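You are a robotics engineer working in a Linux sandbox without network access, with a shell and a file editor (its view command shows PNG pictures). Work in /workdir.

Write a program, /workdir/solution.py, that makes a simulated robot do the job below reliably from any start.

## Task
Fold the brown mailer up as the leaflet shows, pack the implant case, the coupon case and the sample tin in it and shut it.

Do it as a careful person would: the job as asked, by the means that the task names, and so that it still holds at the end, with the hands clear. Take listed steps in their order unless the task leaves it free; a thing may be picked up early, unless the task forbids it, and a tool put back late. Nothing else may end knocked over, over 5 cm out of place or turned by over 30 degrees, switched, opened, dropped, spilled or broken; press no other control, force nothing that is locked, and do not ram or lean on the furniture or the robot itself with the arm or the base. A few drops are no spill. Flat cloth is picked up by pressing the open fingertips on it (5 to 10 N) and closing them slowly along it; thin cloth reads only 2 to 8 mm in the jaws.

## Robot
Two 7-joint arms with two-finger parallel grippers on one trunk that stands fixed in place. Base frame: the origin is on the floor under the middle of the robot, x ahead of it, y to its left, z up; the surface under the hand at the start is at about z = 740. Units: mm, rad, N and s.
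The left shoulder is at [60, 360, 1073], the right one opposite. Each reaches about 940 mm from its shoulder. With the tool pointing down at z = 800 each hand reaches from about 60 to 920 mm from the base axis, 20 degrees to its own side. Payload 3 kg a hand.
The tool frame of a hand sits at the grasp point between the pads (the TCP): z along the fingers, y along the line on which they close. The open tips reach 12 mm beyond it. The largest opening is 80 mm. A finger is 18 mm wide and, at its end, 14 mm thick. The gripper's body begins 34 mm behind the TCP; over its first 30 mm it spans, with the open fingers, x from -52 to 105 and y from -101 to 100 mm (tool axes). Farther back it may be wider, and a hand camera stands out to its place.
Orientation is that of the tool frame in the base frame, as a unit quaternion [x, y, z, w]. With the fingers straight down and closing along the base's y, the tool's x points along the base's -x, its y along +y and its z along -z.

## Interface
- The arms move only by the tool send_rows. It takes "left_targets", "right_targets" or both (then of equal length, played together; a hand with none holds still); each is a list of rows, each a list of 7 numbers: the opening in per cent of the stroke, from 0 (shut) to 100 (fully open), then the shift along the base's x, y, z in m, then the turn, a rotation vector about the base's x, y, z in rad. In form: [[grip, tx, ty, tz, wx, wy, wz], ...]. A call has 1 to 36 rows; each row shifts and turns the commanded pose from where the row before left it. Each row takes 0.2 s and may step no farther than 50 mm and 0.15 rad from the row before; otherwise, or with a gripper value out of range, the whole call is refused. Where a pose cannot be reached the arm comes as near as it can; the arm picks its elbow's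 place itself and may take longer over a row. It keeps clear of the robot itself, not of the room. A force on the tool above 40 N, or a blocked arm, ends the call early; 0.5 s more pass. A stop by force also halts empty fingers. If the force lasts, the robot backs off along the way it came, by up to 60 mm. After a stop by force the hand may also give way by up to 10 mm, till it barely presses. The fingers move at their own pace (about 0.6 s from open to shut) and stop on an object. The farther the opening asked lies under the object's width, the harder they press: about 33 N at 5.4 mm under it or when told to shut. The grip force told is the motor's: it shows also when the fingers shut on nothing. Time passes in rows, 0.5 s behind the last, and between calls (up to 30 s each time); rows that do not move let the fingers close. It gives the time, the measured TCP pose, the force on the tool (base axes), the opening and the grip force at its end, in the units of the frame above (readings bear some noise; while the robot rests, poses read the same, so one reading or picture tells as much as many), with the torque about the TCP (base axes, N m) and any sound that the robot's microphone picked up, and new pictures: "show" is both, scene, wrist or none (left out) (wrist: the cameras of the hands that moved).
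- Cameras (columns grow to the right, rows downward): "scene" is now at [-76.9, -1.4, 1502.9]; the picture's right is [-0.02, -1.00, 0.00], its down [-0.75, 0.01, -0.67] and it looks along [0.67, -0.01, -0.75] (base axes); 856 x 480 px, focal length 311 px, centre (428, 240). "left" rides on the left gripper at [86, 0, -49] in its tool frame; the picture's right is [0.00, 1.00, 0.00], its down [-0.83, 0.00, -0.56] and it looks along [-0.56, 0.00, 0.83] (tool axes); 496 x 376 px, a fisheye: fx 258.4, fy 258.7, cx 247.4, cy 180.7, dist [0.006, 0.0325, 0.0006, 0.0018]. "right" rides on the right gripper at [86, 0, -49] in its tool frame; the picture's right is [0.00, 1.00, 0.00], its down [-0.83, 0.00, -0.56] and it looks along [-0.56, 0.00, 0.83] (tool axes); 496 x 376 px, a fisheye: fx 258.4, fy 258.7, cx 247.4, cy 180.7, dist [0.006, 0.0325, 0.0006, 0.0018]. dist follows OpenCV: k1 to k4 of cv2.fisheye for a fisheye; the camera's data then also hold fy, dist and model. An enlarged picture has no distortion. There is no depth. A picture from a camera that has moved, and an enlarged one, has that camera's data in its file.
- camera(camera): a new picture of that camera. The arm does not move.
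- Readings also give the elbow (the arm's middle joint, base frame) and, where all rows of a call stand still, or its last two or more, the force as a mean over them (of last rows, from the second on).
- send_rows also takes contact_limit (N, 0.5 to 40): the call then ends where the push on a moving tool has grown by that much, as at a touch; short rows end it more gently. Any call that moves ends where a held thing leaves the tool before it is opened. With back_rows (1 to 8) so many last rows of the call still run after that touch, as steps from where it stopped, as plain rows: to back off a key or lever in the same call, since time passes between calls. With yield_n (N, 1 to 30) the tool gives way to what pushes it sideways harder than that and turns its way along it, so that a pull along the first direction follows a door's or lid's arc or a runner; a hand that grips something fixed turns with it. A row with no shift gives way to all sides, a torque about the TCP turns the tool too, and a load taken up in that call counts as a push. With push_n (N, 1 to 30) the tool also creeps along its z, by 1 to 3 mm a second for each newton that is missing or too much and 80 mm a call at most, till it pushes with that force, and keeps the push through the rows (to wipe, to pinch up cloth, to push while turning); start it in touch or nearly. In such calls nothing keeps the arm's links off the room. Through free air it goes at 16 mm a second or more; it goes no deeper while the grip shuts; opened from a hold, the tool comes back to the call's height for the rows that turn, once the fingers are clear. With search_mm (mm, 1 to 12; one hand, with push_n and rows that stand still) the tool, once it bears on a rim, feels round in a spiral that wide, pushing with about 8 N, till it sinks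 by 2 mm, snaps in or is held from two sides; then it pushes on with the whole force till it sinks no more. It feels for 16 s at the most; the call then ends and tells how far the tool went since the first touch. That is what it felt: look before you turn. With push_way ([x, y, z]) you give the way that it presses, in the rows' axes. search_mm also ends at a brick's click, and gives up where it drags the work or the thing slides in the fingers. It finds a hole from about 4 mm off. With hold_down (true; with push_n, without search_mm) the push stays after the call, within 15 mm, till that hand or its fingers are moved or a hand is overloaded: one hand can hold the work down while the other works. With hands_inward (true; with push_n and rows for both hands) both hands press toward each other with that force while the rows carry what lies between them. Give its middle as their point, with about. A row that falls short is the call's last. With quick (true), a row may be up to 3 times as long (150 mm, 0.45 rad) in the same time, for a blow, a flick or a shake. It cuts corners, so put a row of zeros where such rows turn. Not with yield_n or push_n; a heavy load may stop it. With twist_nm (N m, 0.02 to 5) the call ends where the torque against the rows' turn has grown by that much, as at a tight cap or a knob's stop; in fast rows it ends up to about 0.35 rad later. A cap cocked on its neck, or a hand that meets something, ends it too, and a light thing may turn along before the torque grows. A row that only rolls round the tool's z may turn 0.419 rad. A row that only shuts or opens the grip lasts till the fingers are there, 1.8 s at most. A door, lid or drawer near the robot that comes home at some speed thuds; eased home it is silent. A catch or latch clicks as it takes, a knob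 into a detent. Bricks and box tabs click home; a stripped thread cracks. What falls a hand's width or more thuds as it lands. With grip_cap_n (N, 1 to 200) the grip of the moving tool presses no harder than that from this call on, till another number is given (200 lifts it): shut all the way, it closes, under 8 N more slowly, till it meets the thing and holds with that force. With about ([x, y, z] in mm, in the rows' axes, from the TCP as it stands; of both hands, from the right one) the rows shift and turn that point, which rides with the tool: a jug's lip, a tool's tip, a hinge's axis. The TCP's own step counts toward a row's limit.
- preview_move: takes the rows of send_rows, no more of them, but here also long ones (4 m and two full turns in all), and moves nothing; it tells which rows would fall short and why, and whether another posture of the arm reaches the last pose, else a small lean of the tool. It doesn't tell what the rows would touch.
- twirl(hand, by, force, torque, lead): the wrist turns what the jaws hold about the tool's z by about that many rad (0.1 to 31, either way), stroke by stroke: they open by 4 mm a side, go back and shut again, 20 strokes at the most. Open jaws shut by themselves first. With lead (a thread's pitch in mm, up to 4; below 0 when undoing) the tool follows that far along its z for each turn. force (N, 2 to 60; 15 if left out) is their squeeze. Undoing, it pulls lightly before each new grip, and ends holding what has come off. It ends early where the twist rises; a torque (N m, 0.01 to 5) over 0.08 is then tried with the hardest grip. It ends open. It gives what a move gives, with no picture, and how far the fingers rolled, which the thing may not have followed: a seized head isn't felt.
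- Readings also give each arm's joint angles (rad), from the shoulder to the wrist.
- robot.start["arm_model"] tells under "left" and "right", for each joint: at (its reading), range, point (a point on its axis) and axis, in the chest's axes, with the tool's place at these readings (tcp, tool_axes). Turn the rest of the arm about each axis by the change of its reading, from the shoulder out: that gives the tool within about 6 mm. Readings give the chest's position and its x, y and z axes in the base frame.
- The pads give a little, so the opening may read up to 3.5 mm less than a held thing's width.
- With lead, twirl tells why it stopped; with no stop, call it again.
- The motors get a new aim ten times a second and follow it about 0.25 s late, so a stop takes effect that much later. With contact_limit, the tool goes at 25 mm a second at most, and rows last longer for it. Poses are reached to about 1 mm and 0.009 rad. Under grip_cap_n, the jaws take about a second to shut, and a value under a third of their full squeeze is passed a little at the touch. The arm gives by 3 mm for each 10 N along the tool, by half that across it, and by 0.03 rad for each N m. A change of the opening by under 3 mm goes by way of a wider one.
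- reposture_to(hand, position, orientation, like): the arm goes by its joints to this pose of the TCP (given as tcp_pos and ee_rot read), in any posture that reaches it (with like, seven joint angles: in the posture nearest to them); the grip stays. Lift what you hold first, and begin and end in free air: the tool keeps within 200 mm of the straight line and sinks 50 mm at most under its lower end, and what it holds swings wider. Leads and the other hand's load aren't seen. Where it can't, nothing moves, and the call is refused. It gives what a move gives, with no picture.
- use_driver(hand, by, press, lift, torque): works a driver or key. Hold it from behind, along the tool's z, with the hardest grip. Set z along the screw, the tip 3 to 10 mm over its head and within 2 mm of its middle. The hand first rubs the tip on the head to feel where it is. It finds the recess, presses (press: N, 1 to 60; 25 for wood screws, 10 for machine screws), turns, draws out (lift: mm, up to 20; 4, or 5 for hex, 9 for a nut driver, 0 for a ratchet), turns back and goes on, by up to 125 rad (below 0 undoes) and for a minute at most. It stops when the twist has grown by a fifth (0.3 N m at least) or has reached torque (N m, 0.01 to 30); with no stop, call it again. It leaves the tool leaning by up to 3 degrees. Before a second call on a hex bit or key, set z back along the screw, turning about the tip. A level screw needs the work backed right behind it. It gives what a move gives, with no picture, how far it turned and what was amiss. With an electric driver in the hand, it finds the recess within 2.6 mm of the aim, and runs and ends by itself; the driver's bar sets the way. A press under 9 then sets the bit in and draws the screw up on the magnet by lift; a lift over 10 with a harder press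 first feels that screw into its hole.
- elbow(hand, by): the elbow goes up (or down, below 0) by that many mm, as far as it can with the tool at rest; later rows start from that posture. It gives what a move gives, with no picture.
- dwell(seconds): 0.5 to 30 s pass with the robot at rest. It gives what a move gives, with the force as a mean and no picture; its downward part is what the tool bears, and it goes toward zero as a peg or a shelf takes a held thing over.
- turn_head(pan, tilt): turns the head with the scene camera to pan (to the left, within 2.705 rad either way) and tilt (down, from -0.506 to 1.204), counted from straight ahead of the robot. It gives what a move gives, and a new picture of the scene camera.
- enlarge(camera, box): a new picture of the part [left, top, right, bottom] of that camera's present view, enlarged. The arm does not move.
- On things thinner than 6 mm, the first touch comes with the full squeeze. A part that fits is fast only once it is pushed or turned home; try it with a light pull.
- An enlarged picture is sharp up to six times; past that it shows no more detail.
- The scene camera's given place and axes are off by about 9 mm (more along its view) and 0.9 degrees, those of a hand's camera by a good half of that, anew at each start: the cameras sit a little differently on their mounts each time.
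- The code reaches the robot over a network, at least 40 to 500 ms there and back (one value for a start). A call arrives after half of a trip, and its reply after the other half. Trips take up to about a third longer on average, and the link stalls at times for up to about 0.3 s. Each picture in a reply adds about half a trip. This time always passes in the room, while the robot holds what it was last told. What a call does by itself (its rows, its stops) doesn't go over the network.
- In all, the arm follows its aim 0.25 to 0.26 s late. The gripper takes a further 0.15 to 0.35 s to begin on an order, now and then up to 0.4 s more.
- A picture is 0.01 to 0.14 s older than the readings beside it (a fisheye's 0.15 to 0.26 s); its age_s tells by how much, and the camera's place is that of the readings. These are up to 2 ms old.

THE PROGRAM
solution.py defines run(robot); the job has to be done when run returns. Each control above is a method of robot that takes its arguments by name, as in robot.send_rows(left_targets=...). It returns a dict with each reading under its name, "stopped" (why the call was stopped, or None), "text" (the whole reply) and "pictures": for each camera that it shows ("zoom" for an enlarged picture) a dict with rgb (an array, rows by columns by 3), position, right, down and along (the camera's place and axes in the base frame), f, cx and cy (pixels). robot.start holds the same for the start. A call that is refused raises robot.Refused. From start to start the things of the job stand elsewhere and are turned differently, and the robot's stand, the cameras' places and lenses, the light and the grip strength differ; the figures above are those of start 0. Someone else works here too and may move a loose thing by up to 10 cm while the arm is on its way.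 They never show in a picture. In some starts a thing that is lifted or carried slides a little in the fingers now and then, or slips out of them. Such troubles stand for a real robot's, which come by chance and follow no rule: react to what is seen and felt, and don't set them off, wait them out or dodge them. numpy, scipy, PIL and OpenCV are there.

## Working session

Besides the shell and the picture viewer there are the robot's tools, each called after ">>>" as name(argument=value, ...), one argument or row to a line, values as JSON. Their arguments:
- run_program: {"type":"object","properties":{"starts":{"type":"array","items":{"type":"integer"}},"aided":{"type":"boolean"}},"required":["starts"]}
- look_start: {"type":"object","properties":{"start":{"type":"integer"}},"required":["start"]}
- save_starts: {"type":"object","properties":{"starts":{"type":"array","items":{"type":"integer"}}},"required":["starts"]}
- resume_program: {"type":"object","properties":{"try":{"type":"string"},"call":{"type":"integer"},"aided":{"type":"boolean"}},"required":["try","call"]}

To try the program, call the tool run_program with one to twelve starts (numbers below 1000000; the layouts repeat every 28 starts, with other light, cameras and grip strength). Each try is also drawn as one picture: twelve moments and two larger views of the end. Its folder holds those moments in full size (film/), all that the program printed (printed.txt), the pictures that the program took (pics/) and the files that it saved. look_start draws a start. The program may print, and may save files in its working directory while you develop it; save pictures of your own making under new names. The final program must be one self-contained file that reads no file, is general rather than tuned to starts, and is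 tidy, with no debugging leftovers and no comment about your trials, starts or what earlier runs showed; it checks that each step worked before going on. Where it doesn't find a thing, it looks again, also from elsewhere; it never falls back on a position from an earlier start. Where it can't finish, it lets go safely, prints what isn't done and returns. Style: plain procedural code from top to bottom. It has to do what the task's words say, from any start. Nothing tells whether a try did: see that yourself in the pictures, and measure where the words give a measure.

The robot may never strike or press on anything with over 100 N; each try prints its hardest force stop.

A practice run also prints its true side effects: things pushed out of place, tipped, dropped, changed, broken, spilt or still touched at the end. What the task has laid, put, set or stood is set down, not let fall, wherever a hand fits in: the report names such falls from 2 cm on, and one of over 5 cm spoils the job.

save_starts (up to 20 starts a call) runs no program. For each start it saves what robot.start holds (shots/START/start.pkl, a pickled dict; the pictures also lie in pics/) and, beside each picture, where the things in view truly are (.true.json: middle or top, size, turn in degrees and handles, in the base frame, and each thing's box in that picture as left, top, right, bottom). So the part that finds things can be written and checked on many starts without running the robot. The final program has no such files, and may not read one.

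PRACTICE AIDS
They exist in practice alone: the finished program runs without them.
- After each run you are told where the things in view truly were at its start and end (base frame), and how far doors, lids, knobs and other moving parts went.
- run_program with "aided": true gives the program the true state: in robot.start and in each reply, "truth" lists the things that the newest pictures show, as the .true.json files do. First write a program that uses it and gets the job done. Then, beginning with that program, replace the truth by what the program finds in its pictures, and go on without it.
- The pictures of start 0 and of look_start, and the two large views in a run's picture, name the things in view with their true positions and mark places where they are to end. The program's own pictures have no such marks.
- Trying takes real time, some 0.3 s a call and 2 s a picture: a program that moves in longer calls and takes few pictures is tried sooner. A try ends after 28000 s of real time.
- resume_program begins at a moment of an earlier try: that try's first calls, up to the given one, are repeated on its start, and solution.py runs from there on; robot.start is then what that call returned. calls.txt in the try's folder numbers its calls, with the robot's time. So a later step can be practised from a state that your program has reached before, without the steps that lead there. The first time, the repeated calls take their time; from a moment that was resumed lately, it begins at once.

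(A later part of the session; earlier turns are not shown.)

```bash
cd /workdir; cat dev/steps4.py; for e in e44 e45 e46 e47 e48 e49 e50 e51 e52; do echo "#### $e"; cat dev/$e.py; done
```

```text
def side_roll(h, o0, v=-28, lv=-10, between=None):
    s = -SIDE[h]; R = tool2(-90, 0, lv); g = other(h)
    def K(u, z, w): return tip((s * (u + w / 2), v, z), R), R, w / 0.8
    def E(o, d=18): t = np.radians(o); return K(93.5 + 145 * np.cos(t) + 16, 1.5 + 145 * np.sin(t) - d, 46)
    def F(phi, r): t = np.radians(phi); return K(90 - r * np.sin(t) + 5 * np.cos(t) + 14, 70 + r * np.cos(t) + 4 * np.sin(t), 46)
    def G(psi, r): t = np.radians(psi); u = 86.7 - r * np.cos(t) - 1.5 * np.sin(t); return K(u, 70.5 - r * np.sin(t) + 1.5 * np.cos(t), 95.5 - u)
    p = E(o0 - 12)[0]; move(h, (p + (0, 0, 75), R, 57), (p, R), step=20)
    play({h: [E(o) for o in np.arange(o0 - 8, 91, 4)] + [F(5, 55)]}); repb('up'); see('', 220, (0, 0, 40), False)
    if between: between()
    play({h: [F(a, 55) for a in range(12, 46, 7)] + [F(a, 52) for a in range(50, 91, 8)]}); repb('90'); see('', 220, (0, 0, 40), False)
    play({h: [G(a, 36) for a in range(0, 41, 8)] + [G(a, 44) for a in range(46, 65, 6)]}); repb('70'); see('', 220, (0, 0, 40), False)
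    raw(g, [[0, 0, 0]] * 4, push_n=2, push_way=[0, 0, -1])
def top_holder(h, N=10, lean=20):
    s = -SIDE[h]; R = tool2(0 if s > 0 else 180, s * lean)
    reach(h, tip((s * 84, 0, 100), R), R, 60); move(h, (tip((s * 84, 0, 80), R), R), step=10); hold(h, N); repb('top holder')

def latch(h, v=-31, lv=-6):
    s = -SIDE[h]; R = tool2(-90, 0, lv)
    def K(z, w, ask=None): return tip((s * (95.2 - w / 2), v, z), R), R, (ask or w) / 0.8
    play({h: [K(z, w) for z, w in ((30, 29), (30, 26), (31, 23), (32, 20), (33.5, 17), (35, 14), (36.5, 11))] + [K(z, 9, 7) for z in (38, 39, 40, 40, 40)]}); repb('squeezed'); fine('', s)
    for z in (34, 30, 26, 22, 19):
        r = play({h: [K(z, 9, 7)] * 3}); repb('z%d' % z); fine('', s)
        if force(h)[2] > 22 or 'click' in r['text']: break
    play({h: [K(32, 9, 7)] * 2})
def pack(h, name, u, v, cam, width, depth=10, z=27.5):
    see('', 500, (0, 0, 0), False); t = truth(name); H = t['size'][2]
    R1 = tool2(cam); y1 = R1.apply([0, 1, 0]); a1 = np.degrees(np.arctan2(y1[1], y1[0]))
    d = 0 if 'tin' in name else (t['yaw'] + 90 - a1 + 90) % 180 - 90
    R = Rz(d) * R1; p = A(*t['centre'][:2], ZT + H - depth + 12.3)
    reach(h, p + (0, 0, 60), R, 100); move(h, (p, R), step=20); f0 = call('dwell', seconds=3)[h + '_contact_force'][2]; grip(h, 0, 4)
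    move(h, (p + (0, 0, 15), R), step=8); f1 = call('dwell', seconds=3)[h + '_contact_force'][2]; repb('weight %.2f' % (f0 - f1), h[0])
    move(h, (p + (0, 0, 100), R), (tip((u, v, 115), R1), R1), step=25); move(h, (tip((u, v, z + 10), R1), R1), step=15); move(h, (tip((u, v, z), R1), R1), step=4); repb('low', h[0]); see('', 220, (0, 0, 40), False)
    grip(h, min(100, (width + 10) / 0.8), 3); rise(h, 150); see('in', 220, (0, 0, 40), True)
    print([(t['name'], inB(t['centre']), t['yaw'], t['tilt']) for t in S['T'] if 'mailer' not in t['name']])
def lid_ang(e): return {'B': 87, 'Lid': e - 87}
def corner(e, back=0): return grasp_on('Lid', -85, 205, 140, lid_ang(e), True, back)
def wing_pose(s, e, u, n, w=56, ask=None, r=60, az=20):
    """front pad at n above the lid's mid plane, fingertip at u"""
    Q, t = frames(lid_ang(e))['Lid']; z = -A(s * np.cos(np.radians(az)), np.sin(np.radians(az)), 0); y = UP * -s
    R = S['Rb'] * Rot.from_matrix(Q @ np.c_[np.cross(y, z), y, z])
    return tip(Q @ A(s * u, 120.5 + r, 1.5 + n - w / 2) + t, R), R, (w if ask is None else ask) / 0.8
def wing_flat(h, e):
    s = -SIDE[h]; W = lambda *a, **k: wing_pose(s, e, *a, **k)
    p, R, g = W(175, -34); print('cam', R.apply([1, 0, 0])); reach(h, p, R, g); print(jq(h)); move(h, W(120, -34), step=20)
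    arc = [W(82 + 40 * np.cos(t), 40 * np.sin(t) - 14) for t in np.radians(np.arange(-20, 91, 8))]
    play({h: arc}); repb('90'); see('', 240, (0, 40, 110), False)
    play({h: [W(u, 26) for u in (78, 73, 68, 63, 58)]}); repb('135'); see('', 240, (0, 40, 110), False)
    play({h: [W(58, 1.5 + w / 2, w) for w in (48, 36, 24, 12)] + [W(58, 4.5, 6, 0)] * 4}); repb('flat'); see('', 240, (0, 40, 110), False)
def wing_free(h, e):
    s = -SIDE[h]; W = lambda *a, **k: wing_pose(s, e, *a, **k)
    play({h: [W(58, 4.5, 6, 50)] * 2 + [W(58, 26, 50)] * 2 + [W(u, 28, 50) for u in (66, 76, 90, 110, 140, 170)]}); see('free', 240, (0, 40, 110), False)
def tuck_cage(e, T, lam, d=40, u=-5, w=None):
    ang = dict(lid_ang(e), T=T); PB = on('T', u, 220 + d, ang, 0); C = on('Lid', u, 220, ang, 0); r = A(0, np.cos(np.radians(e)), np.sin(np.radians(e)))
    c = A(0, np.cos(np.radians(lam)), np.sin(np.radians(lam))); k = np.linalg.solve(np.c_[c[1:], r[1:]], (C - PB)[1:])
    R = tool2(180, 0, -lam); PA = PB + k[0] * c; w = w or k[0] + 1
    return tip(PA - c * (w / 2 - 1), R), R, w / 0.8
def tuck_fold(h, e=90):
    R = tool2(180); C = on('Lid', -5, 220, lid_ang(e)); w = 42
    def W(T, d=42):
        t = np.radians(e + T); P = C + d * A(0, np.cos(t), np.sin(t)); k = 14 * np.clip((95 - T) / 15, 0, 1)
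        return tip(P + (0, k + w / 2, 0), R), R, w / 0.8
    p, R, g = W(-25); reach(h, p + (0, 0, 50), R, g); move(h, W(-25), step=20)
    play({h: [W(T) for T in range(-15, 100, 8)] + [tuck_cage(e, T, 0) for T in (105, 110, 110)]}); repb('tuck'); see('', 240, (0, 40, 110), False)
def lid_shut(h):
    for es in ((94, 98, 102, 106, 110), (114, 118, 122, 126, 130, 134), (138, 142, 146, 150)):
        play({h: [tuck_cage(e, 110, (e - 90) / 3) for e in es]}); repb(str(es[-1]), h[0]); see('', 240, (0, 0, 80), False)
    play({h: [tuck_cage(e, T, 20, d) for e, T, d in ((153, 107, 34), (156, 104, 28), (159, 100, 24))]}); repb('159', h[0]); see('', 240, (0, 0, 80), False)
    def P(e, lam):
        R = tool2(180, 0, -lam); return tip(on('Lid', -5, 195, lid_ang(e), 0), R, (0, 40 * np.sign(R.apply([0, 1, 0]) @ Bv(0, 1, 0)), 12.3)), R, 100
    play({h: [P(159, 15)] * 2 + [P(e, l) for e, l in ((162, 12), (165, 9), (168, 6), (171, 3), (174, 0), (177, 0))]}); repb('177', h[0]); see('', 240, (0, 0, 80), False)
    touch(h, 5); repb('pressed', h[0]); see('', 240, (0, 0, 80), False); rise(h, 200); see('free', 240, (0, 0, 80), False)
def wing_pose(s, e, u, n, w=56, ask=None, r=60, az=15, phi=0, d=0):
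    """front pad at n above the lid's mid plane, fingertip at u"""
    Q, t = frames(lid_ang(e))['Lid']; f = np.radians(phi); o = A(s * np.cos(f), 0, np.sin(f)); b = A(-s * np.sin(f), 0, np.cos(f))
    z = -(o * np.cos(np.radians(az)) + A(0, np.sin(np.radians(az)), 0)); y = b * -s
    R = S['Rb'] * Rot.from_matrix(Q @ np.c_[np.cross(y, z), y, z])
    return tip(Q @ (A(s * u, 120.5 + r, 1.5 + n) - b * w / 2 + d * z) + t, R), R, (w if ask is None else ask) / 0.8
def wing_flat(h, e, last=0):
    s = -SIDE[h]; W = lambda *a, **k: wing_pose(s, e, *a, **k)
    p, R, g = W(175, -34); reach(h, p, R, g); move(h, W(120, -34), step=20)
    arc = [W(82 + 40 * np.cos(t), 40 * np.sin(t) - 14) for t in np.radians(np.arange(-20, 91, 8))]
    k = max(last, 6)
    play({h: arc + [W(u, 26) for u in (78, 73, 68, 63, 58)] + [W(58, 1.5 + w / 2, w) for w in (48, 36, 24, 16)] + [W(58, k - 1.5, k, last)] * 4}); repb('flat'); see('', 240, (0, 40, 110), False)
def unbend(h, e, to=62):
    s = -SIDE[h]
    def E(th, rho=61): t = np.radians(th); return wing_pose(s, e, 82 + rho * np.cos(t), rho * np.sin(t), 80, r=57, az=5, phi=55, d=14)
    p, R, g = E(108, 75); back = R.apply([0, 0, -1])
    move(h, (p + 50 * back, R, g), (p, R), step=20)
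    play({h: [E(106, 68), E(104, 63)] + [E(t, 60) for t in np.linspace(100, to, 8)]}); repb('unbent'); see('', 240, (0, 40, 110), False)
    play({h: [E(t, 62) for t in (70, 80, 90)] + [E(100, 70)]}); move(h, (p + 60 * back, R), step=20); see('free', 240, (0, 40, 110), False)
def tuck_fold(h, e=90, top=122):
    R = tool2(180); C = on('Lid', -5, 220, lid_ang(e)); w = 44
    def W(T, d=44):
        t = np.radians(e + T); P = C + d * A(0, np.cos(t), np.sin(t)); k = 14 * np.clip((95 - T) / 15, 0, 1)
        return tip(P + (0, k + w / 2, 0), R), R, w / 0.8
    p, R, g = W(-25); reach(h, p + (0, 0, 50), R, g); move(h, W(-25), step=20)
    play({h: [W(T) for T in range(-15, 100, 8)] + [tuck_cage(e, T, 0, 44) for T in (105, 112, 118, top, top)]}); repb('tuck'); see('', 240, (0, 40, 110), False)
def lid_shut(h, top=122):
    for es in ((94, 98, 102, 106, 110), (114, 118, 122, 126, 130, 134), (138, 142, 146, 150)):
        play({h: [tuck_cage(e, top + (112 - top) * (e - 90) / 55, (e - 90) / 3, 44 - max(0, e - 138) * 0.8) for e in es]}); repb(str(es[-1]), h[0]); see('', 240, (0, 0, 80), False)
    play({h: [tuck_cage(e, T, 20, d) for e, T, d in ((153, 107, 31), (156, 104, 28), (159, 100, 24))]}); repb('159', h[0]); see('', 240, (0, 0, 80), False)
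    def P(e, lam):
        R = tool2(180, 0, -lam); return tip(on('Lid', -5, 195, lid_ang(e), 0), R, (0, 40 * np.sign(R.apply([0, 1, 0]) @ Bv(0, 1, 0)), 12.3)), R, 100
    play({h: [P(159, 15)] * 2 + [P(e, l) for e, l in ((162, 12), (165, 9), (168, 6), (171, 3), (174, 0), (177, 0))]}); repb('177', h[0]); see('', 240, (0, 0, 80), False)
    play({h: [P(180, 0), P(182, 0)]}); repb('pressed', h[0]); see('', 240, (0, 0, 80), False); rise(h, 200); see('free', 240, (0, 0, 80), False)
def tuck_side(e, T, back=0, w=0, lift=0):
    p, R = grasp_on('T', 66, 262, 8, dict(lid_ang(e), T=T), True, back); return p + (0, 0, lift), R, w / 0.8
def lid_shut(h, top=122):
    for es in ((94, 98, 102, 106, 110), (114, 118, 122, 126, 130, 134), (138, 142, 146, 150)):
        play({h: [tuck_cage(e, top + (112 - top) * (e - 90) / 55, (e - 90) / 3, 44 - max(0, e - 138) * 0.8) for e in es]}); repb(str(es[-1]), h[0]); see('', 240, (0, 0, 80), False)
    def P(e, lam, w=48):
        R = tool2(180, 0, -lam); return tip(on('Lid', -5, 186, lid_ang(e), 0), R, (0, (w / 2 - 1) * np.sign(R.apply([0, 1, 0]) @ Bv(0, 1, 0)), 12.3)), R, w / 0.8
    play({h: [P(e, l) for e, l in ((153, 19), (156, 17), (159, 14), (162, 11), (165, 8), (168, 5), (171, 2), (174, -1), (177, -4))]}); repb('177', h[0]); see('', 240, (0, 0, 80), False)
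    play({h: [P(180, -4), P(182, -4)]}); repb('pressed', h[0]); see('', 240, (0, 0, 80), False); rise(h, 200); see('free', 240, (0, 0, 80), False)
#### e44
def run(robot):
    resume(robot); S['grip']={'left':0,'right':0}
    R = tool2(-90, 0, -8); move('left', (tip((-260, -20, 130), R), R)); zoom_at(B(-86, 0, 30), 75)
    R = tool2(-40, -10, 0); move('left', (tip((-110, -5, 110), R), R, 100))
    hand_zoom('left', (-86, 0, 5), 30)
    hand_zoom('left', (-88, -45, 60), 30)
#### e45
def run(robot):
    resume(robot); S['grip']={'left':75,'right':100}
    ear_flat('right'); R = tool2(-90); move('right', (tip((100, 30, 140), R), R))
    pinch_ear('right', 56); raw('right', [[0,0,-1]]*3); repb('pressed'); see('', 220, (0, 0, 40), True)
    let_go('left', 130); ear_flat('left')
    move('left', (tip((-240, -22, 130), R), R, 100)); see('', 220, (0, 0, 40), True)
    side_lift('left'); side_roll('left', 44); latch('left')
#### e46
def run(robot):
    resume(robot); S['grip']={'left':60,'right':75}
    carry('left',(490,0)); side_holder('right',195,20,6); see('', 260, (0, 40, 40), True)
    ear('left',1,True,False); ear('left',-1,False,False); ear_flat('left'); ear_free('left')
    side_holder('left',195,20,6); let_go('right'); see('', 260, (0, 40, 40), True)
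    ear('right',1,True,False); ear('right',-1,False,False); ear_flat('right')
    let_go('left', 130); see('', 260, (0, 40, 40), True); side_lift('left')
    ear_free('right'); R = tool2(-90); move('right', (tip((220, 0, 150), R), R)); pinch_front('left'); see('', 260, (0, 40, 40), True); side_lift('right')
    see('', 260, (0, 40, 40), True)
#### e47
def run(robot):
    resume(robot); S['grip']={'left':0,'right':37.5}
    pinch_ear('right', 56)
    grip('left', 60, 3); move('left', front_jaws('left', 62, -76, -28, 120), front_jaws('left', 200, -76, -28, 150), step=25)
    touch('right', 12, hold_down=True); see('held', 220, (0, 0, 40), True)
    side_roll('left', 39); latch('left')
    grip('left', 45, 3); rise('left', 110); move('left', (aim('left')[0] + Bv(-60, 0, 20), None))
    grip('right', 30, 3); see('open', 220, (0, 0, 40), False); rise('right', 140); R = tool2(-90); move('right', (tip((220, 0, 150), R), R)); see('free', 220, (0, 0, 40), True)
    hold_wall('left'); touch('left', 6, hold_down=True); see('held', 220, (0, 0, 40), True)
    side_roll('right', 40); latch('right')
    grip('right', 45, 3); rise('right', 110); move('right', (aim('right')[0] + Bv(120, 0, 60), None))
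    grip('left', 45, 3); rise('left', 110); move('left', (aim('left')[0] + Bv(-120, 0, 60), None)); see('free', 220, (0, 0, 40), True)
#### e48
def run(robot):
    resume(robot); S['grip']={'left':0,'right':37.5}
    pinch_ear('right', 56, 68)
    grip('left', 60, 3); move('left', front_jaws('left', 62, -76, -28, 120), front_jaws('left', 200, -76, -28, 150), step=25)
    touch('right', 8, hold_down=True); see('held', 220, (0, 0, 40), True)
    def up():
        p0 = aim('right')
        play({'right': [turned(p0, (0, 51.5, 1.5), (1, 0, 0), a) for a in np.linspace(2, 23, 8)]}); repb('B up')
        touch('right', 12, hold_down=True); see('held', 220, (0, 0, 40), False)
    side_roll('left', 39, between=up); latch('left')
    grip('left', 45, 3); rise('left', 110); move('left', (aim('left')[0] + Bv(-60, 0, 20), None))
    grip('right', 30, 3); see('open', 220, (0, 0, 40), False); rise('right', 140); R = tool2(-90); move('right', (tip((220, 0, 150), R), R)); see('free', 220, (0, 0, 40), True)
    top_holder('left'); see('held', 220, (0, 0, 40), True)
    side_roll('right', 40, 0, 0); latch('right', 0, 0)
    grip('right', 45, 3); rise('right', 110); move('right', (aim('right')[0] + Bv(120, 0, 60), None))
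    let_go('left'); move('left', (aim('left')[0] + Bv(-120, 0, 60), None)); see('free', 220, (0, 0, 40), True)
#### e49
def run(robot):
    resume(robot); S['grip']={'left':60,'right':45}
    for h in ('left',):
        s = -SIDE[h]; R = tool2(0 if s > 0 else 180)
        reach(h, tip((s * 80, 0, 100), R), R, 60); move(h, (tip((s * 80, 0, 80), R), R), step=10); hold(h, 25); repb('pressed'); fine('', s)
        let_go(h); fine('', s); home(h)
    pack('right', 'coupon case', -28, 4, -90, 44)
    pack('right', 'sample tin', 32, 4, -90, 52); home('right')
    pack('left', 'implant case', 0, 0, 180, 54, 11, 29); home('left'); see('', 220, (0, 0, 40), True)
#### e50
def run(robot):
    resume(robot); S['grip']={'left':60,'right':45}
    for h in ('right','left'):
        s = -SIDE[h]; R = tool2(0 if s > 0 else 180)
        reach(h, tip((s * 80, 0, 100), R), R, 60); move(h, (tip((s * 80, 0, 80), R), R), step=10); hold(h, 20); repb('pressed'); fine('', s)
        let_go(h); home(h)
    pack('left', 'implant case', -24, 4, -90, 52); home('left')
    pack('right', 'coupon case', 29, 4, -90, 42)
    pack('right', 'sample tin', -18, 4, -90, 50, 12, 29); home('right'); see('', 220, (0, 0, 40), True)
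    reach('left', *corner(37, 110), 100); move('left', corner(37), step=20); grip('left', 0, 5); repb('pinched')
    play({'left': [corner(e) for e in np.linspace(40, 90, 14)]}); repb('up'); see('', 240, (0, 40, 110), False)
    wing_flat('right', 90)
    grip('left', 60, 3); move('left', corner(90, 90), step=20)
    wing_flat('left', 90); wing_free('left', 90)
    tuck_fold('left'); wing_free('right', 90)
    lid_shut('left'); home('left'); home('right'); dwell(10); see('end', 200, (0, 0, 40), False)
#### e51
def run(robot):
    resume(robot); S['grip']={'left':77.5,'right':75}
    reach('left', *corner(37, 110), 100); move('left', corner(37), step=20); grip('left', 0, 5); repb('pinched')
    play({'left': [corner(e) for e in np.linspace(40, 90, 14)]}); repb('up'); see('', 240, (0, 40, 110), True)
    wing_flat('right', 90)
    grip('left', 60, 3); move('left', corner(90, 90), step=20)
    wing_flat('left', 90, 12); wing_free('left', 90)
    tuck_fold('left'); wing_free('right', 90); unbend('right', 90); move('right', (aim('right')[0] + Bv(80, 0, 30), None))
    lid_shut('left'); home('left'); home('right'); dwell(10); see('end', 200, (0, 0, 40), False)
    print([(t['name'], t['now']) for t in S['T'] if t['name'].endswith('lid')])
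#### e52
def run(robot):
    resume(robot); S['grip']={'left':77.5,'right':75}
    reach('left', *corner(37, 110), 100); move('left', corner(37), step=20); grip('left', 0, 5); repb('pinched')
    play({'left': [corner(e) for e in np.linspace(40, 90, 14)]}); repb('up'); see('', 240, (0, 40, 110), True)
    wing_flat('right', 90, 10.5); wing_free('right', 90)
    print(tuck_side(90, 0)[1].apply([1, 0, 0]))
    move('right', tuck_side(90, 0, 90, 40), tuck_side(90, 0, 0, 40), step=20); grip('right', 0, 4); repb('tuck pinched')
    grip('left', 60, 3); move('left', corner(90, 90), step=20)
    wing_flat('left', 90, 10.5)
    play({'right': [tuck_side(90, T) for T in list(np.linspace(5, 96, 15)) + [92, 88]]}); repb('rolled'); print(jq('right')); see('', 240, (0, 40, 110), False); wing_free('left', 90)
    p, R, g = tuck_cage(90, 87, -15, 44, w=60); reach('left', p + (0, 0, 50), R, g); move('left', (p, R), step=10); move('left', tuck_cage(90, 87, -15, 44), step=5); repb('caged'); see('', 240, (0, 40, 110), False)
    play({'right': [tuck_side(90, 88, 0, 14)] * 3 + [tuck_side(90, 88, 0, 14, 3)] + [tuck_side(90, 88, b, 14, 3) for b in (10, 20, 35, 60, 90)]}); see('', 240, (0, 40, 110), False)
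    play({'left': [tuck_cage(90, T, l, 44) for T, l in ((97, -12), (102, -9), (107, -6), (112, -3), (117, 0), (122, 0))]}); repb('122'); see('', 240, (0, 40, 110), False)
    lid_shut('left'); home('left'); home('right'); dwell(10); see('end', 200, (0, 0, 40), False)
```

```bash
cd /workdir; ls pics | head -50; ls shots; cat mk.sh last.sh; ls runs/087_start0 runs/084_start13; ls runs | head -30; ls runs/061_start13; cat dev/e27.py dev/e28.py dev/e29.py dev/e30.py dev/e31.py dev/e32.py
```

```text
m.png
0
1
10
11
12
13
2
3
4
5
6
7
8
9
#!/bin/sh
cat dev/lib0.py dev/arm.py dev/card.py dev/lib1.py dev/steps.py dev/steps2.py dev/steps3.py dev/steps4.py dev/$1.py > solution.py
d=$(ls -d runs/* | sort -t/ -k2 -n | tail -1); echo $d; cut -c1-${1:-260} $d/printed.txt
runs/084_start13:
calls.txt
film
film.png
pics
printed.txt
solution.py

runs/087_start0:
calls.txt
film
film.png
log.txt
pics
printed.txt
solution.py
view_003.pkl
view_005.pkl
view_007.pkl
view_010.pkl
view_012.pkl
view_015.pkl
view_016.pkl
view_018.pkl
view_021.pkl
view_023.pkl
view_026.pkl
view_028.pkl
002_start0
003_start1
004_start1
005_start1
006_start1
007_start1
008_start1
009_start1
010_start1
011_start1
012_start8
013_start8
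014_start8
015_start8
016_start1
017_start1
018_start1
019_start1
020_start8
021_start1
022_start1
023_start1
024_start1
025_start5
026_start5
027_start5
028_start5
029_start5
030_start1
031_start1
calls.txt
film
film.png
pics
printed.txt
solution.py
def run(robot):
    resume(robot); S['grip']={'left':100,'right':75}
    rise('left',200); raise_back()
    W=[(90,0,90),(55,0,45),(42,0,40),(35,-8,30),(42,-20,30),(55,-40,35),(90,-80,60),(138,-115,85),(120,-110,85),(75,-60,60)]
    for a,b in zip(W,W[1:]): chain_to('left',30,a,b,int(np.abs(A(*a)-b).max()/4)+2)
    grip('left',60); p,R=aim('left'); move('left',(p-R.apply([0,0,60]),R),step=15); see('free',260,(0,80,80),False)
def run(robot):
    resume(robot); S['grip']={'left':100,'right':75}; h='left'; u=60
    R = tool2(180, -8, -15)
    def E(t, r=69): t = np.radians(t); return A(u, -51.5 - r * np.cos(t), 1.5 + r * np.sin(t))
    def T(t, r=55, az=-90):
        n = A(0, -np.sin(np.radians(t)), -np.cos(np.radians(t)))*(1 if az<0 else -1)
        return padat(E(t, r) + 1.5 * n, R, az, 0, 80)
    def meas(tag):
        raw(h,[[0,0,0]]*20); f=force(h)-f0; r=zoom_at(B(0,0,30),200); a={SHORT.get(t['name'].replace('brown mailer ', '')): t['now'] for t in r['truth'] if 'now' in t}
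        F=a.get('F',0); t=np.radians(F); print(tag, 'F=%.1f'%F, 'e',a.get('eLF'),a.get('eRF'), np.round(f,2), 'normal %.2f'%(f@A(0,-np.sin(t),-np.cos(t))))
    p=T(55); move(h,(p[0]+(0,0,50),R),p,step=15)
    raw(h,[[0,0,0]]*20); f0=force(h); print(f0)
    for t in (80,90,100,115,128,134,138,142,146,150,135,115,95,80): move(h,T(t),step=4); meas(t)
    move(h,T(60),step=4); meas('free')
    R=tool2(180,-8,0)
    move(h,T(90,55,90),step=8)
    for t in (70,60,50,35,50,65,90): move(h,T(t,55,90),step=4); meas(t)
def run(robot):
    resume(robot); S['grip']={'left':100,'right':75}
    rise('left',200); raise_back(); lid_back('left',S['ang']['B'])
def run(robot):
    resume(robot); S['grip']={'left':60,'right':75}
    rise('left',220); ear('left',1,True); ear('left',-1)
def run(robot):
    resume(robot); S['grip']={'left':100,'right':75}
    home('left',160); rise('right',150); see(); pinch_front('right',S['ang']['F']); side_lift('left'); side_roll('left',S['ang']['oL'])
def run(robot):
    resume(robot); S['grip']={'left':30,'right':0}; h='left'; s=-1; R=tool2(-90)
    def K(u, z, w): return tip((s * (u + w / 2), 0, z), R), R, w / 0.8
    def go(tag, path, **kw):
        r = play({h: path}, **kw); repb(tag,'l'); see('', 160, (s * 40, 0, 40), False)
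    go('12',[K(83,32,12)]*4); go('10',[K(85,32,10)]*4)
    for z in (29,27,25,23,21,19):
        go('z%d'%z,[K(85,z,10)]*2)
        if force(h)[2]>14: break
    go('open',[aim(h)+(45,)]*4); raw(h, [[0, 0, 20]] * 5); see('free', 160, (0, 0, 40), False)
```

View /workdir/start0/pics/000_scene.png

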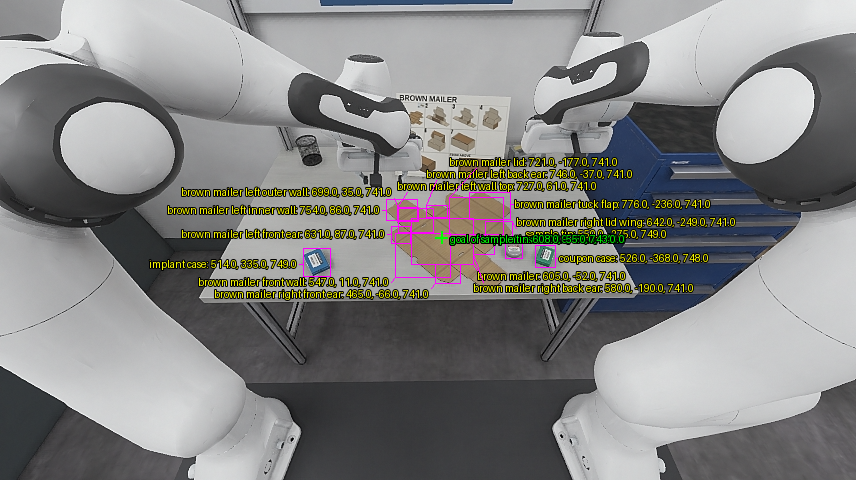

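```bash
cd /workdir; ls runs/002_start0/pics; tail -12 runs/061_start13/solution.py; cat runs/061_start13/printed.txt | cut -c1-200; for r in 057 058 059 060; do echo "## $r"; tail -12 runs/${r}_start*/solution.py | sed -n '/def run/,$p'; done; cat shots/0/pics/000_scene.true.json | head -c 3000
```

```text
000_left.json
000_left.png
000_right.json
000_right.png
000_scene.json
000_scene.png
002_scene.json
002_scene.png
003_zoom.json
003_zoom.png
004_zoom.json
004_zoom.png
005_zoom.json
005_zoom.png
006_zoom.json
006_zoom.png
007_zoom.json
007_zoom.png
008_zoom.json
008_zoom.png
        try: r = call('reposture_to', hand=h, position=[float(x) for x in p], orientation=R.as_quat().tolist(), **like)
        except S['robot'].Refused as e: print('   refused', h, np.round(like.get('like', 0), 1).tolist()); continue
        if np.linalg.norm(pose(h)[0] - p) < 8: S.setdefault('aim', {})[h] = (A(*p), R); return r
        repb('GOTO SHORT'); sync(h)
    raise SystemExit
def let_go(h, z=150):
    raw(h, [[0, 0, 0]] * 4, push_n=1, push_way=[0, 0, -1]); repb('eased', h[0]); raw(h, [[0, 0, 1.5], [0, 0, 3], [0, 0, 8]]); rise(h, z)
def run(robot):
    resume(robot); S['grip']={'left':100,'right':100}
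    print(S['r']['left_tcp_pos'],S['r']['right_tcp_pos'])
    let_go('right'); side_holder('right'); see('', 260, (0, 40, 40), True)
    front_wall(); raise_back(); lid_back(); carry('left',(490,0))
[643.6, 70.5, 948.6] [369.3, 77.3, 755.2]
#2 eased t=59.5 | r [-27.  -54.5   4.3] F[ 0.4 -0.8  1. ] w79.7
#9 holder t=70.7 | l [-25.5 219.9 196.9] F[-0.5  0.4 -1.1] w79.9 | r [154.2   0.4   5.2] F[ 2.9 -2.5 25.6] w59.6
[-0.3, 0.6, 0.6, 2.5, -1.0, 0.0, -0.3]
     #10 ang: tR=1 T=1 B=20 box [-0.  1.  2.] yaw -91 tilt 0
#14 42 t=80.8 | l [ 62.9 -60.3  42.9] F[-2.4 -6.   1.3] w80.1 | r [154.    0.9   5. ] F[ 0.7  1.6 25.4] w59.6
#15 138 t=84.6 | l [59.7 24.1 54.9] F[ 0.3 -1.1  4.3] w79.5 | r [154.   1.   5.] F[ 0.5  2.2 24.9] w59.6
#16 t144 t=85.6 | l [59.7 26.6 52. ] F[ 1.5 -2.5  7.1] w79.6
     #17 ang: tR=2 eRF=-5 F=139 B=20 eLF=-5 box [-0.1  4.   1. ] yaw -92 tilt 0
#18 t147 t=86.8 | l [59.9 28.  50.4] F[-0.8 -5.6  7.3] w80.1
     #19 ang: tR=2 eRF=-9 F=141 B=20 eLF=-9 box [-0.1  4.   1. ] yaw -92 tilt 0
#20 t150 t=88.0 | l [60.  29.  48.7] F[-2.1 -4.4 10.9] w80.0
     #21 ang: tR=2 eRF=-14 F=144 B=20 eLF=-14 box [-0.1  4.   1. ] yaw -92 tilt 0
#22 t153 t=89.2 | l [60.1 30.2 47.2] F[-1.6 -5.1 13.5] w80.0
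     #23 ang: tR=2 eRF=-19 F=146 B=20 eLF=-19 box [-0.1  4.   1. ] yaw -92 tilt 0
#24 t156 t=90.3 | l [60.  31.4 45.3] F[-0.4 -7.  14. ] w80.0
     #25 ang: tR=2 eRF=-24 F=148 B=20 eLF=-24 box [-0.1  4.   1. ] yaw -92 tilt 0
#26 t159 t=91.5 | l [60.  31.9 44.1] F[-0.8 -4.1 18.7] w79.3
     #27 ang: tR=2 eRF=-29 F=150 B=20 eLF=-29 box [-0.1  4.   1. ] yaw -92 tilt 0
    free #30 ang: tR=2 eRF=-11 F=86 B=20 eLF=-11 box [-0.1  3.   2. ] yaw -92 tilt 0
#34 90 t=107.8 | l [ 33.   11.3 205.1] F[-0.3  0.6  0.1] w79.9 | r [153.8   0.6   5. ] F[-1.1  2.1 25.9] w59.7
     #35 ang: tR=2 T=3 eRF=-11 Lid=9 F=86 B=84 box [-1. -1.  2.] yaw -91 tilt 0
    free #38 ang: tR=2 eRF=-11 T=1 Lid=1 F=86 B=40 box [-1. -1.  2.] yaw -91 tilt 0
#41 pinched t=119.3 | l [-78.2 151.2 105. ] F[-0.2 -0.9  0.9] w2.8 | r [153.7   0.3   5. ] F[-1.2  2.3 23.9] w59.7
[-0.3, 0.8, 0.6, 1.8, 0.6, 1.2, -1.5]
#42 (53, -25) t=121.8 | l [-78.5 162.   92.6] F[-1.8  4.3  0.2] w2.8 | r [153.2  -0.3   5.1] F[ 0.7  0.9 24.2] w59.7
     #43 ang: tR=2 wL=-2 eRF=-11 Lid=-14 T=1 B=43 box [-0.9 -4.   5. ] yaw -90 tilt 2
#44 (75, -50) t=124.3 | l [-79.3 143.1 101.3] F[-4.6  5.9  2.9] w2.8 | r [153.3  -0.7   5.1] F[-0.   1.  25.7] w59.7
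     #45 ang: tR=2 oR=2 wL=-2 eRF=-11 Lid=-36 T=1 B=62 box [-0.8 -6.   4. ] yaw -90 tilt 2
#46 (110, -80) t=127.5 | l [-79.9  96.7 107.5] F[-6.1  3.4  5.4] w2.8 | r [153.4  -0.8   5.1] F[-0.5  1.  25.6] w59.7
     #47 ang: tR=2 wL=-1 eRF=-11 Lid=-71 T=1 B=101 box [-0.8 -6.   1. ] yaw -90 tilt 0
#48 (135, -100) t=130.1 | l [-77.9  65.4  97.2] F[-4.8 -1.1  8.2] w2.9 | r [153.7  -0.7   5.1] F[ 0.7 -0.4 24.4] w59.7
     #49 ang: tR=2 wL=-1 eRF=-11 Lid=-95 T=1 B=128 box [-0.8 -5.   1. ] yaw -90 tilt 0
#50 (144, -106) t=131.7 | l [-77.7  56.2  92.9] F[-3.3 -1.1  9. ] w2.9 | r [153.7  -0.7   5.1] F[ 1.6  0.5 24. ] w59.7
     #51 ang: tR=2 wL=-1 eRB=-3 eRF=-11 eLB=-2 Lid=-102 T=1 B=137 box [-0.8 -5.   1. ] yaw -90 tilt 0
#52 (87, -61) t=136.1 | l [-77.9 124.4 104.2] F[-4.1  1.1  1. ] w2.8 | r [153.9  -0.6   5.1] F[ 2.2 -1.2 26.6] w59.7
     #53 ang: tR=2 wL=-1 eRB=-1 eRF=-10 Lid=-56 T=1 eLB=-1 B=82 box [ 0.1 -4.   2. ] yaw -91 tilt 0
    free #56 ang: tR=2 eRF=-10 eRB=-1 F=86 T=1 B=63 eLB=-1 box [-0.9 -4.   2. ] yaw -91 tilt 0
#58 GOTO SHORT t=144.0 | l [-57.5 -24.9 129.1] F[-4.6 -0.7  0.4] w79.9 | r [158.6   0.2   6.4] F[ 1.7 -1.2  3.6] w59.6
    > stopped (left hand): the force on the tool passed its limit at 45 N (the readings are from after the stop); the commanded pose is 
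#60 TROUBLE t=146.2 | l [-49.8 -57.7  96.8] F[-7.6  2.7  1.7] w79.9 | r [169.1   3.5   9.4] F[8.8 1.1 9.2] w59.8
    > stopped in row 3 (left hand): the force on the tool passed its limit at 52 N (the readings are from after the stop); the commanded
#61 TROUBLE t=150.4 | l [-37.2 -55.   58.1] F[-4.3 -1.9  7.5] w24.5 | r [168.4   1.5  11.6] F[ 3.  -0.5  5.9] w59.9
    > stopped in row 18 (left hand): the force on the tool passed its limit at 51 N (the readings are from after the stop); the commande
#62 pinch t=152.2 | l [-37.8 -54.   57.3] F[-3.6  0.   2.2] w0.0 | r [168.2   0.8  11. ] F[ 4.3 -0.6  7.5] w59.9
#63 eased t=153.6 | r [168.3   1.3  12.3] F[2.3 1.1 2.8] w59.8
    carried #71 ang:  box [ 199. -187. -661.] yaw -101 tilt 133
## 057
## 058
## 059
def run(robot):
    resume(robot); S['grip']={'left':0,'right':75}; h='left'
    S['c']=S['c']+Bv(0,7,0)
    def G(b, l, back=0): return grasp_on('Lid', -85, 205, 140, {'B': b, 'Lid': l}, True, back)
    def go(a,b):
        n = int(np.abs(A(*a) - b).max() / 3.5) + 2
        play({h: [G(*(A(*a) + (A(*b) - A(*a)) * k / n)) for k in range(1, n + 1)]}); repb(str(b),'l'); see('', 260, (0, 80, 80), False)
    dwell(30); see('30', 260, (0, 80, 80), False); dwell(30); see('60', 260, (0, 80, 80), False)
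    go((150,-78),(135,-70)); go((135,-70),(98,-61))
    grip(h, 100, 4); see('open', 260, (0, 80, 80), False); move(h, G(98, -61, 110), step=20); see('free', 260, (0, 80, 80), False); dwell(30); see('later', 260, (0, 80, 80), False)
## 060
def run(robot):
    resume(robot); S['grip']={'left':100,'right':100}
    print(S['r']['left_tcp_pos'],S['r']['right_tcp_pos'])
    let_go('right'); side_holder('right'); see('', 260, (0, 40, 40), True)
    front_wall(); raise_back(); lid_back(); carry('left',(490,0))
{"time_s": 0.0, "things": [{"name": "brown mailer", "centre": [605.0, -52.0, 741.0], "size": [186.0, 103.0, 3.0], "yaw": -137.0, "tilt": 0, "foot_top_z": [740.0, 743.0], "box": [411, 218, 473, 264]}, {"name": "implant case", "centre": [514.0, 335.0, 749.0], "size": [82.0, 54.0, 18.0], "yaw": -148.0, "tilt": 0, "foot_top_z": [740.0, 758.0], "box": [303, 248, 330, 276]}, {"name": "brown mailer inside", "top": [608.0, -55.0, 743.0], "size": [142.0, 76.0], "yaw": -137.0}, {"name": "coupon case", "centre": [526.0, -368.0, 748.0], "size": [66.0, 44.0, 17.0], "yaw": -28.0, "tilt": 0, "foot_top_z": [740.0, 757.0], "box": [535, 245, 555, 267]}, {"name": "sample tin", "centre": [550.0, -275.0, 749.0], "size": [52.0, 52.0, 18.0], "yaw": -90.0, "tilt": 0, "foot_top_z": [740.0, 758.0], "box": [505, 242, 522, 258]}, {"name": "brown mailer left front ear", "centre": [631.0, 87.0, 741.0], "handles": [[646.0, 95.0, 741.0]], "moves": "turns", "axis": [0.68, -0.73, 0.0], "pivot": [613.0, 73.0, 741.0], "now": -0.0, "shut_open": [90.0, 0.0], "box": [391, 226, 410, 243]}, {"name": "brown mailer front wall", "centre": [547.0, 11.0, 741.0], "moves": "turns", "axis": [0.73, 0.68, 0.0], "pivot": [571.0, -14.0, 741.0], "now": 0.0, "shut_open": [90.0, 0.0], "box": [395, 233, 450, 277]}, {"name": "brown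 mailer left outer wall", "centre": [699.0, 35.0, 741.0], "moves": "turns", "axis": [0.68, -0.73, 0.0], "pivot": [674.0, 12.0, 741.0], "now": -0.0, "shut_open": [90.0, 0.0], "box": [398, 208, 433, 232]}, {"name": "brown mailer left wall top", "centre": [727.0, 61.0, 741.0], "moves": "turns", "axis": [0.68, -0.73, 0.0], "pivot": [725.0, 59.0, 741.0], "now": -0.0, "shut_open": [90.0, 0.0], "box": [397, 207, 418, 221]}, {"name": "brown mailer right lid wing", "centre": [642.0, -249.0, 741.0], "handles": [[629.0, -274.0, 741.0]], "moves": "turns", "axis": [-0.68, 0.73, 0.0], "pivot": [660.0, -231.0, 741.0], "now": 0.0, "shut_open": [90.0, 0.0], "box": [485, 221, 512, 237]}, {"name": "brown mailer left inner wall", "centre": [754.0, 86.0, 741.0], "handles": [[774.0, 104.0, 741.0]], "moves": "turns", "axis": [0.68, -0.73, 0.0], "pivot": [730.0, 63.0, 741.0], "now": -0.0, "shut_open": [90.0, 0.0], "box": [386, 199, 417, 220]}, {"name": "brown mailer right back ear", "centre": [580.0, -190.0, 741.0], "handles": [[565.0, -199.0, 741.0]], "moves": "turns", "axis": [-0.68, 0.73, 0.0], "pivot": [598.0, -176.0, 741.0], "now": 0.0, "shut_open": [90.0, 0.0], "box": [473, 236, 494, 254]}, {"name": "brown mailer right front ear", "centre": [465.0, -66.0, 741.0], "handles": [[456.0, -80.0, 741.0]], "moves": "turns", "axis": [-0.68, 0.73, 0.0], "pivot": [481.0, -49.0, 741.0], "now": -0.0, "shut_open": [90.0, 0.0], "box": [435, 264, 460, 283]}, {"name": "brown mailer left back ear", "centre": [746.0, -37.0, 741.0], "handles": [[755.0, -23.0, 741.0]], "moves": "turns", "axis": [0.68, -0.73, 0.0], "pivot": [730.0, -54.0, 741.0], "now": 0.0, "shut_open": [90.0, 0.0], "box": [426, 205, 447, 217]}, {"
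```

View /workdir/runs/002_start0/pics/004_zoom.png

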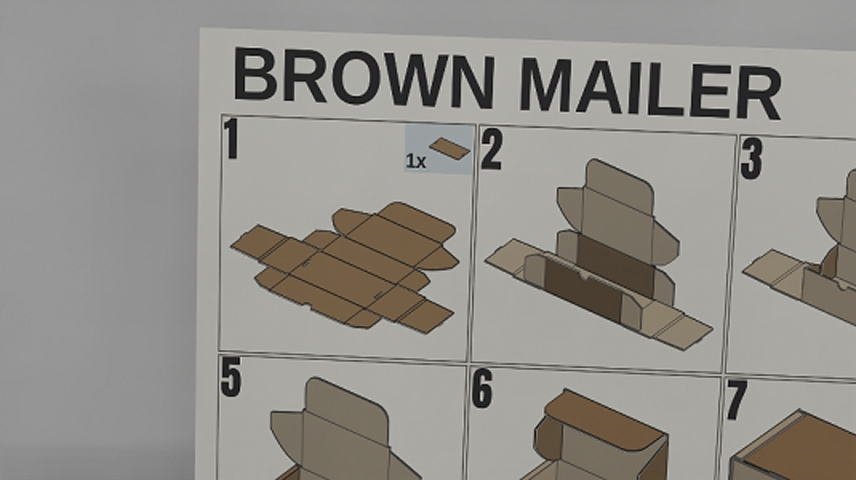

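```bash
cd /workdir; for r in 051 052 053 054 055 056 062 063 064 065 066 078 079 080 081 082 083 084; do echo "## $r $(ls -d runs/${r}_*)  calls: $(wc -l < runs/${r}_start*/calls.txt)"; sed -n '/^def run/,$p' runs/${r}_start*/solution.py | cut -c1-220 | head -8; done 2>&1 | head -90
```

```text
## 051 runs/051_start13  calls: 184
def run(robot):
    resume(robot); S['grip']={'left':30,'right':0}; h='left'; s=-1; R=tool2(-90)
    def K(u, z, w): return tip((s * (u + w / 2), 0, z), R), R, w / 0.8
    def go(tag, path, **kw):
        r = play({h: path}, **kw); repb(tag,'l'); see('', 160, (s * 40, 0, 40), False)
    go('12',[K(83,32,12)]*4); go('10',[K(85,32,10)]*4)
    for z in (29,27,25,23,21,19):
        go('z%d'%z,[K(85,z,10)]*2)
## 052 runs/052_start13  calls: 192
def run(robot):
    resume(robot); S['grip']={'left':30,'right':0}; h='left'; s=-1; R=tool2(-90)
    def K(u, z, w): return tip((s * (u + w / 2), 0, z), R), R, w / 0.8
    def go(tag, paths, **kw):
        r = play(paths, **kw); repb(tag); see('', 260, (0, 60, 40), False)
    go('12',{h:[K(83,35,12)]*4}); go('8',{h:[K(86,35,8)]*4})
    g='right'; p,Q=aim(g); back=Q.apply([0,0,-1]); grip(g,60,4); move(g,(p+70*back,Q),(p+70*back+(0,0,60),Q),step=20); see('released',260,(0,60,40),False)
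    Rg=tool2(0,5)
## 053 runs/053_start13  calls: 199
def run(robot):
    resume(robot); S['grip']={'left':10,'right':60}; h='left'; s=-1; R=tool2(-90); g='right'
    def K(u, z, w): return tip((s * (u + w / 2), 0, z), R), R, w / 0.8
    def go(tag, paths, **kw):
        r = play(paths, **kw); repb(tag); see('', 260, (0, 60, 40), False)
    go('10',{h:[K(85,37,9.5)]*4})
    Rg=tool2(0,5,15); sg=np.sign(Rg.apply([0,1,0])@Bv(0,-1,0))
    def P(b,extra=0): return tip(on('T',30,282,{'B':b,'Lid':-62})+(0,extra,0),Rg,(0,sg*14,-2)),Rg
## 054 runs/054_start13  calls: 209
def run(robot):
    resume(robot); S['grip']={'left':45,'right':0}; h='left'; g='right'
    r=raw(g,[[0,0,20]]*4); print([k for k in r]); print(r['text'][-500:])
    raw(h, [[0, 0, 15]] * 8); see('free', 200, (0, 0, 40), False)
    home(h); home(g); see('home', 160, (0, 0, 40), False); see('z', 70, (-85, 0, 20), False)
## 055 runs/055_start13  calls: 196
def run(robot):
    resume(robot); S['grip']={'left':10,'right':60}; h='left'; s=-1; R=tool2(-90); g='right'
    def K(u, z, w): return tip((s * (u + w / 2), 0, z), R), R, w / 0.8
    def go(tag, paths, **kw):
        r = play(paths, **kw); repb(tag); see('', 260, (0, 60, 40), False)
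    Rg=tool2(-90,8,12)
    move(g,(tip((50,150,170),Rg),Rg,40),(tip((40,275,150),Rg),Rg),(tip((40,268,40),Rg),Rg),step=25); see('behind',260,(0,60,40),False)
    way=Bv(0,-1,0).tolist()
## 056 runs/056_start13  calls: 199
def run(robot):
    resume(robot); S['grip']={'left':10,'right':60}; h='left'; s=-1; R=tool2(-90); g='right'
    def K(u, z, w): return tip((s * (u + w / 2), 0, z), R), R, w / 0.8
    def go(tag, paths, **kw):
        r = play(paths, **kw); repb(tag); see('', 260, (0, 60, 40), False)
    Rg=tool2(-90,8,12)
    r=goto(g,tip((250,60,220),Rg),Rg,40); repb('g1'); goto(g,tip((40,275,170),Rg),Rg); repb('g2'); move(g,(tip((40,268,40),Rg),Rg),step=25); see('behind',260,(0,60,40),False)
    way=Bv(0,-1,0).tolist()
## 062 runs/062_start13  calls: 175
def run(robot):
    resume(robot); S['grip']={'left':60,'right':75}
    carry('left',(490,0)); side_holder('right',180,20,5); see('', 260, (0, 40, 40), True)
    ear('left',-1,True,False); ear('left',1)
    side_holder('left',180,20,5); let_go('right'); see('', 260, (0, 40, 40), True)
    ear('right',-1,True,False); ear('right',1,False,False)
## 063 runs/063_start13  calls: 190
def run(robot):
    resume(robot); S['grip']={'left':75,'right':100}
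    pinch_ear('right', 56); touch('right', 15, hold_down=True); repb('pressed'); see('', 220, (0, 0, 40), True)
    let_go('left', 130); print(jq('left'))
    R = tool2(-90, 0, -12); reach('left', tip((-60, -105, 130), R), R, 0)
    nudge_front('left', -60)
    raw('right', [[0,0,0]]*4, push_n=4, push_way=[0,0,-1])
    side_lift('left'); side_roll('left', S['ang']['oL'])
## 064 runs/064_start13  calls: 209
def run(robot):
    resume(robot); S['grip']={'left':75,'right':100}
    nudge_front('right', 60)
    pinch_ear('right', 56); touch('right', 15, hold_down=True); repb('pressed'); see('', 220, (0, 0, 40), True)
    let_go('left', 130); print(jq('left'))
    R = tool2(-90); move('left', (tip((-240, -22, 130), R), R, 100))
    raw('right', [[0,0,0]]*4, push_n=6, push_way=[0,0,-1])
    side_lift('left'); side_roll('left', S['ang']['oL'])
## 065 runs/065_start13  calls: 212
def run(robot):
    resume(robot); S['grip']={'left':100,'right':0}
    print(S['r']['right_finger_force'], jq('left'), jq('right'))
    for hl in (6, 12, 18, 24):
        for lv in (-12, -20, -28):
            print(hl, lv, preview({'right': [ear_grip(1, 90, hl)], 'left': roll_path(-1, -26, lv)})[:400].replace('\n', ' '))
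## 066 runs/066_start13  calls: 222
def run(robot):
    resume(robot); S['grip']={'left':75,'right':100}
    nudge_front('right', 60)
    pinch_ear('right', 56); raw('right', [[0,0,-1]]*2); repb('pressed'); see('', 220, (0, 0, 40), True)
    let_go('left', 130); print(jq('left'))
    R = tool2(-90); move('left', (tip((-240, -22, 130), R), R, 100))
```

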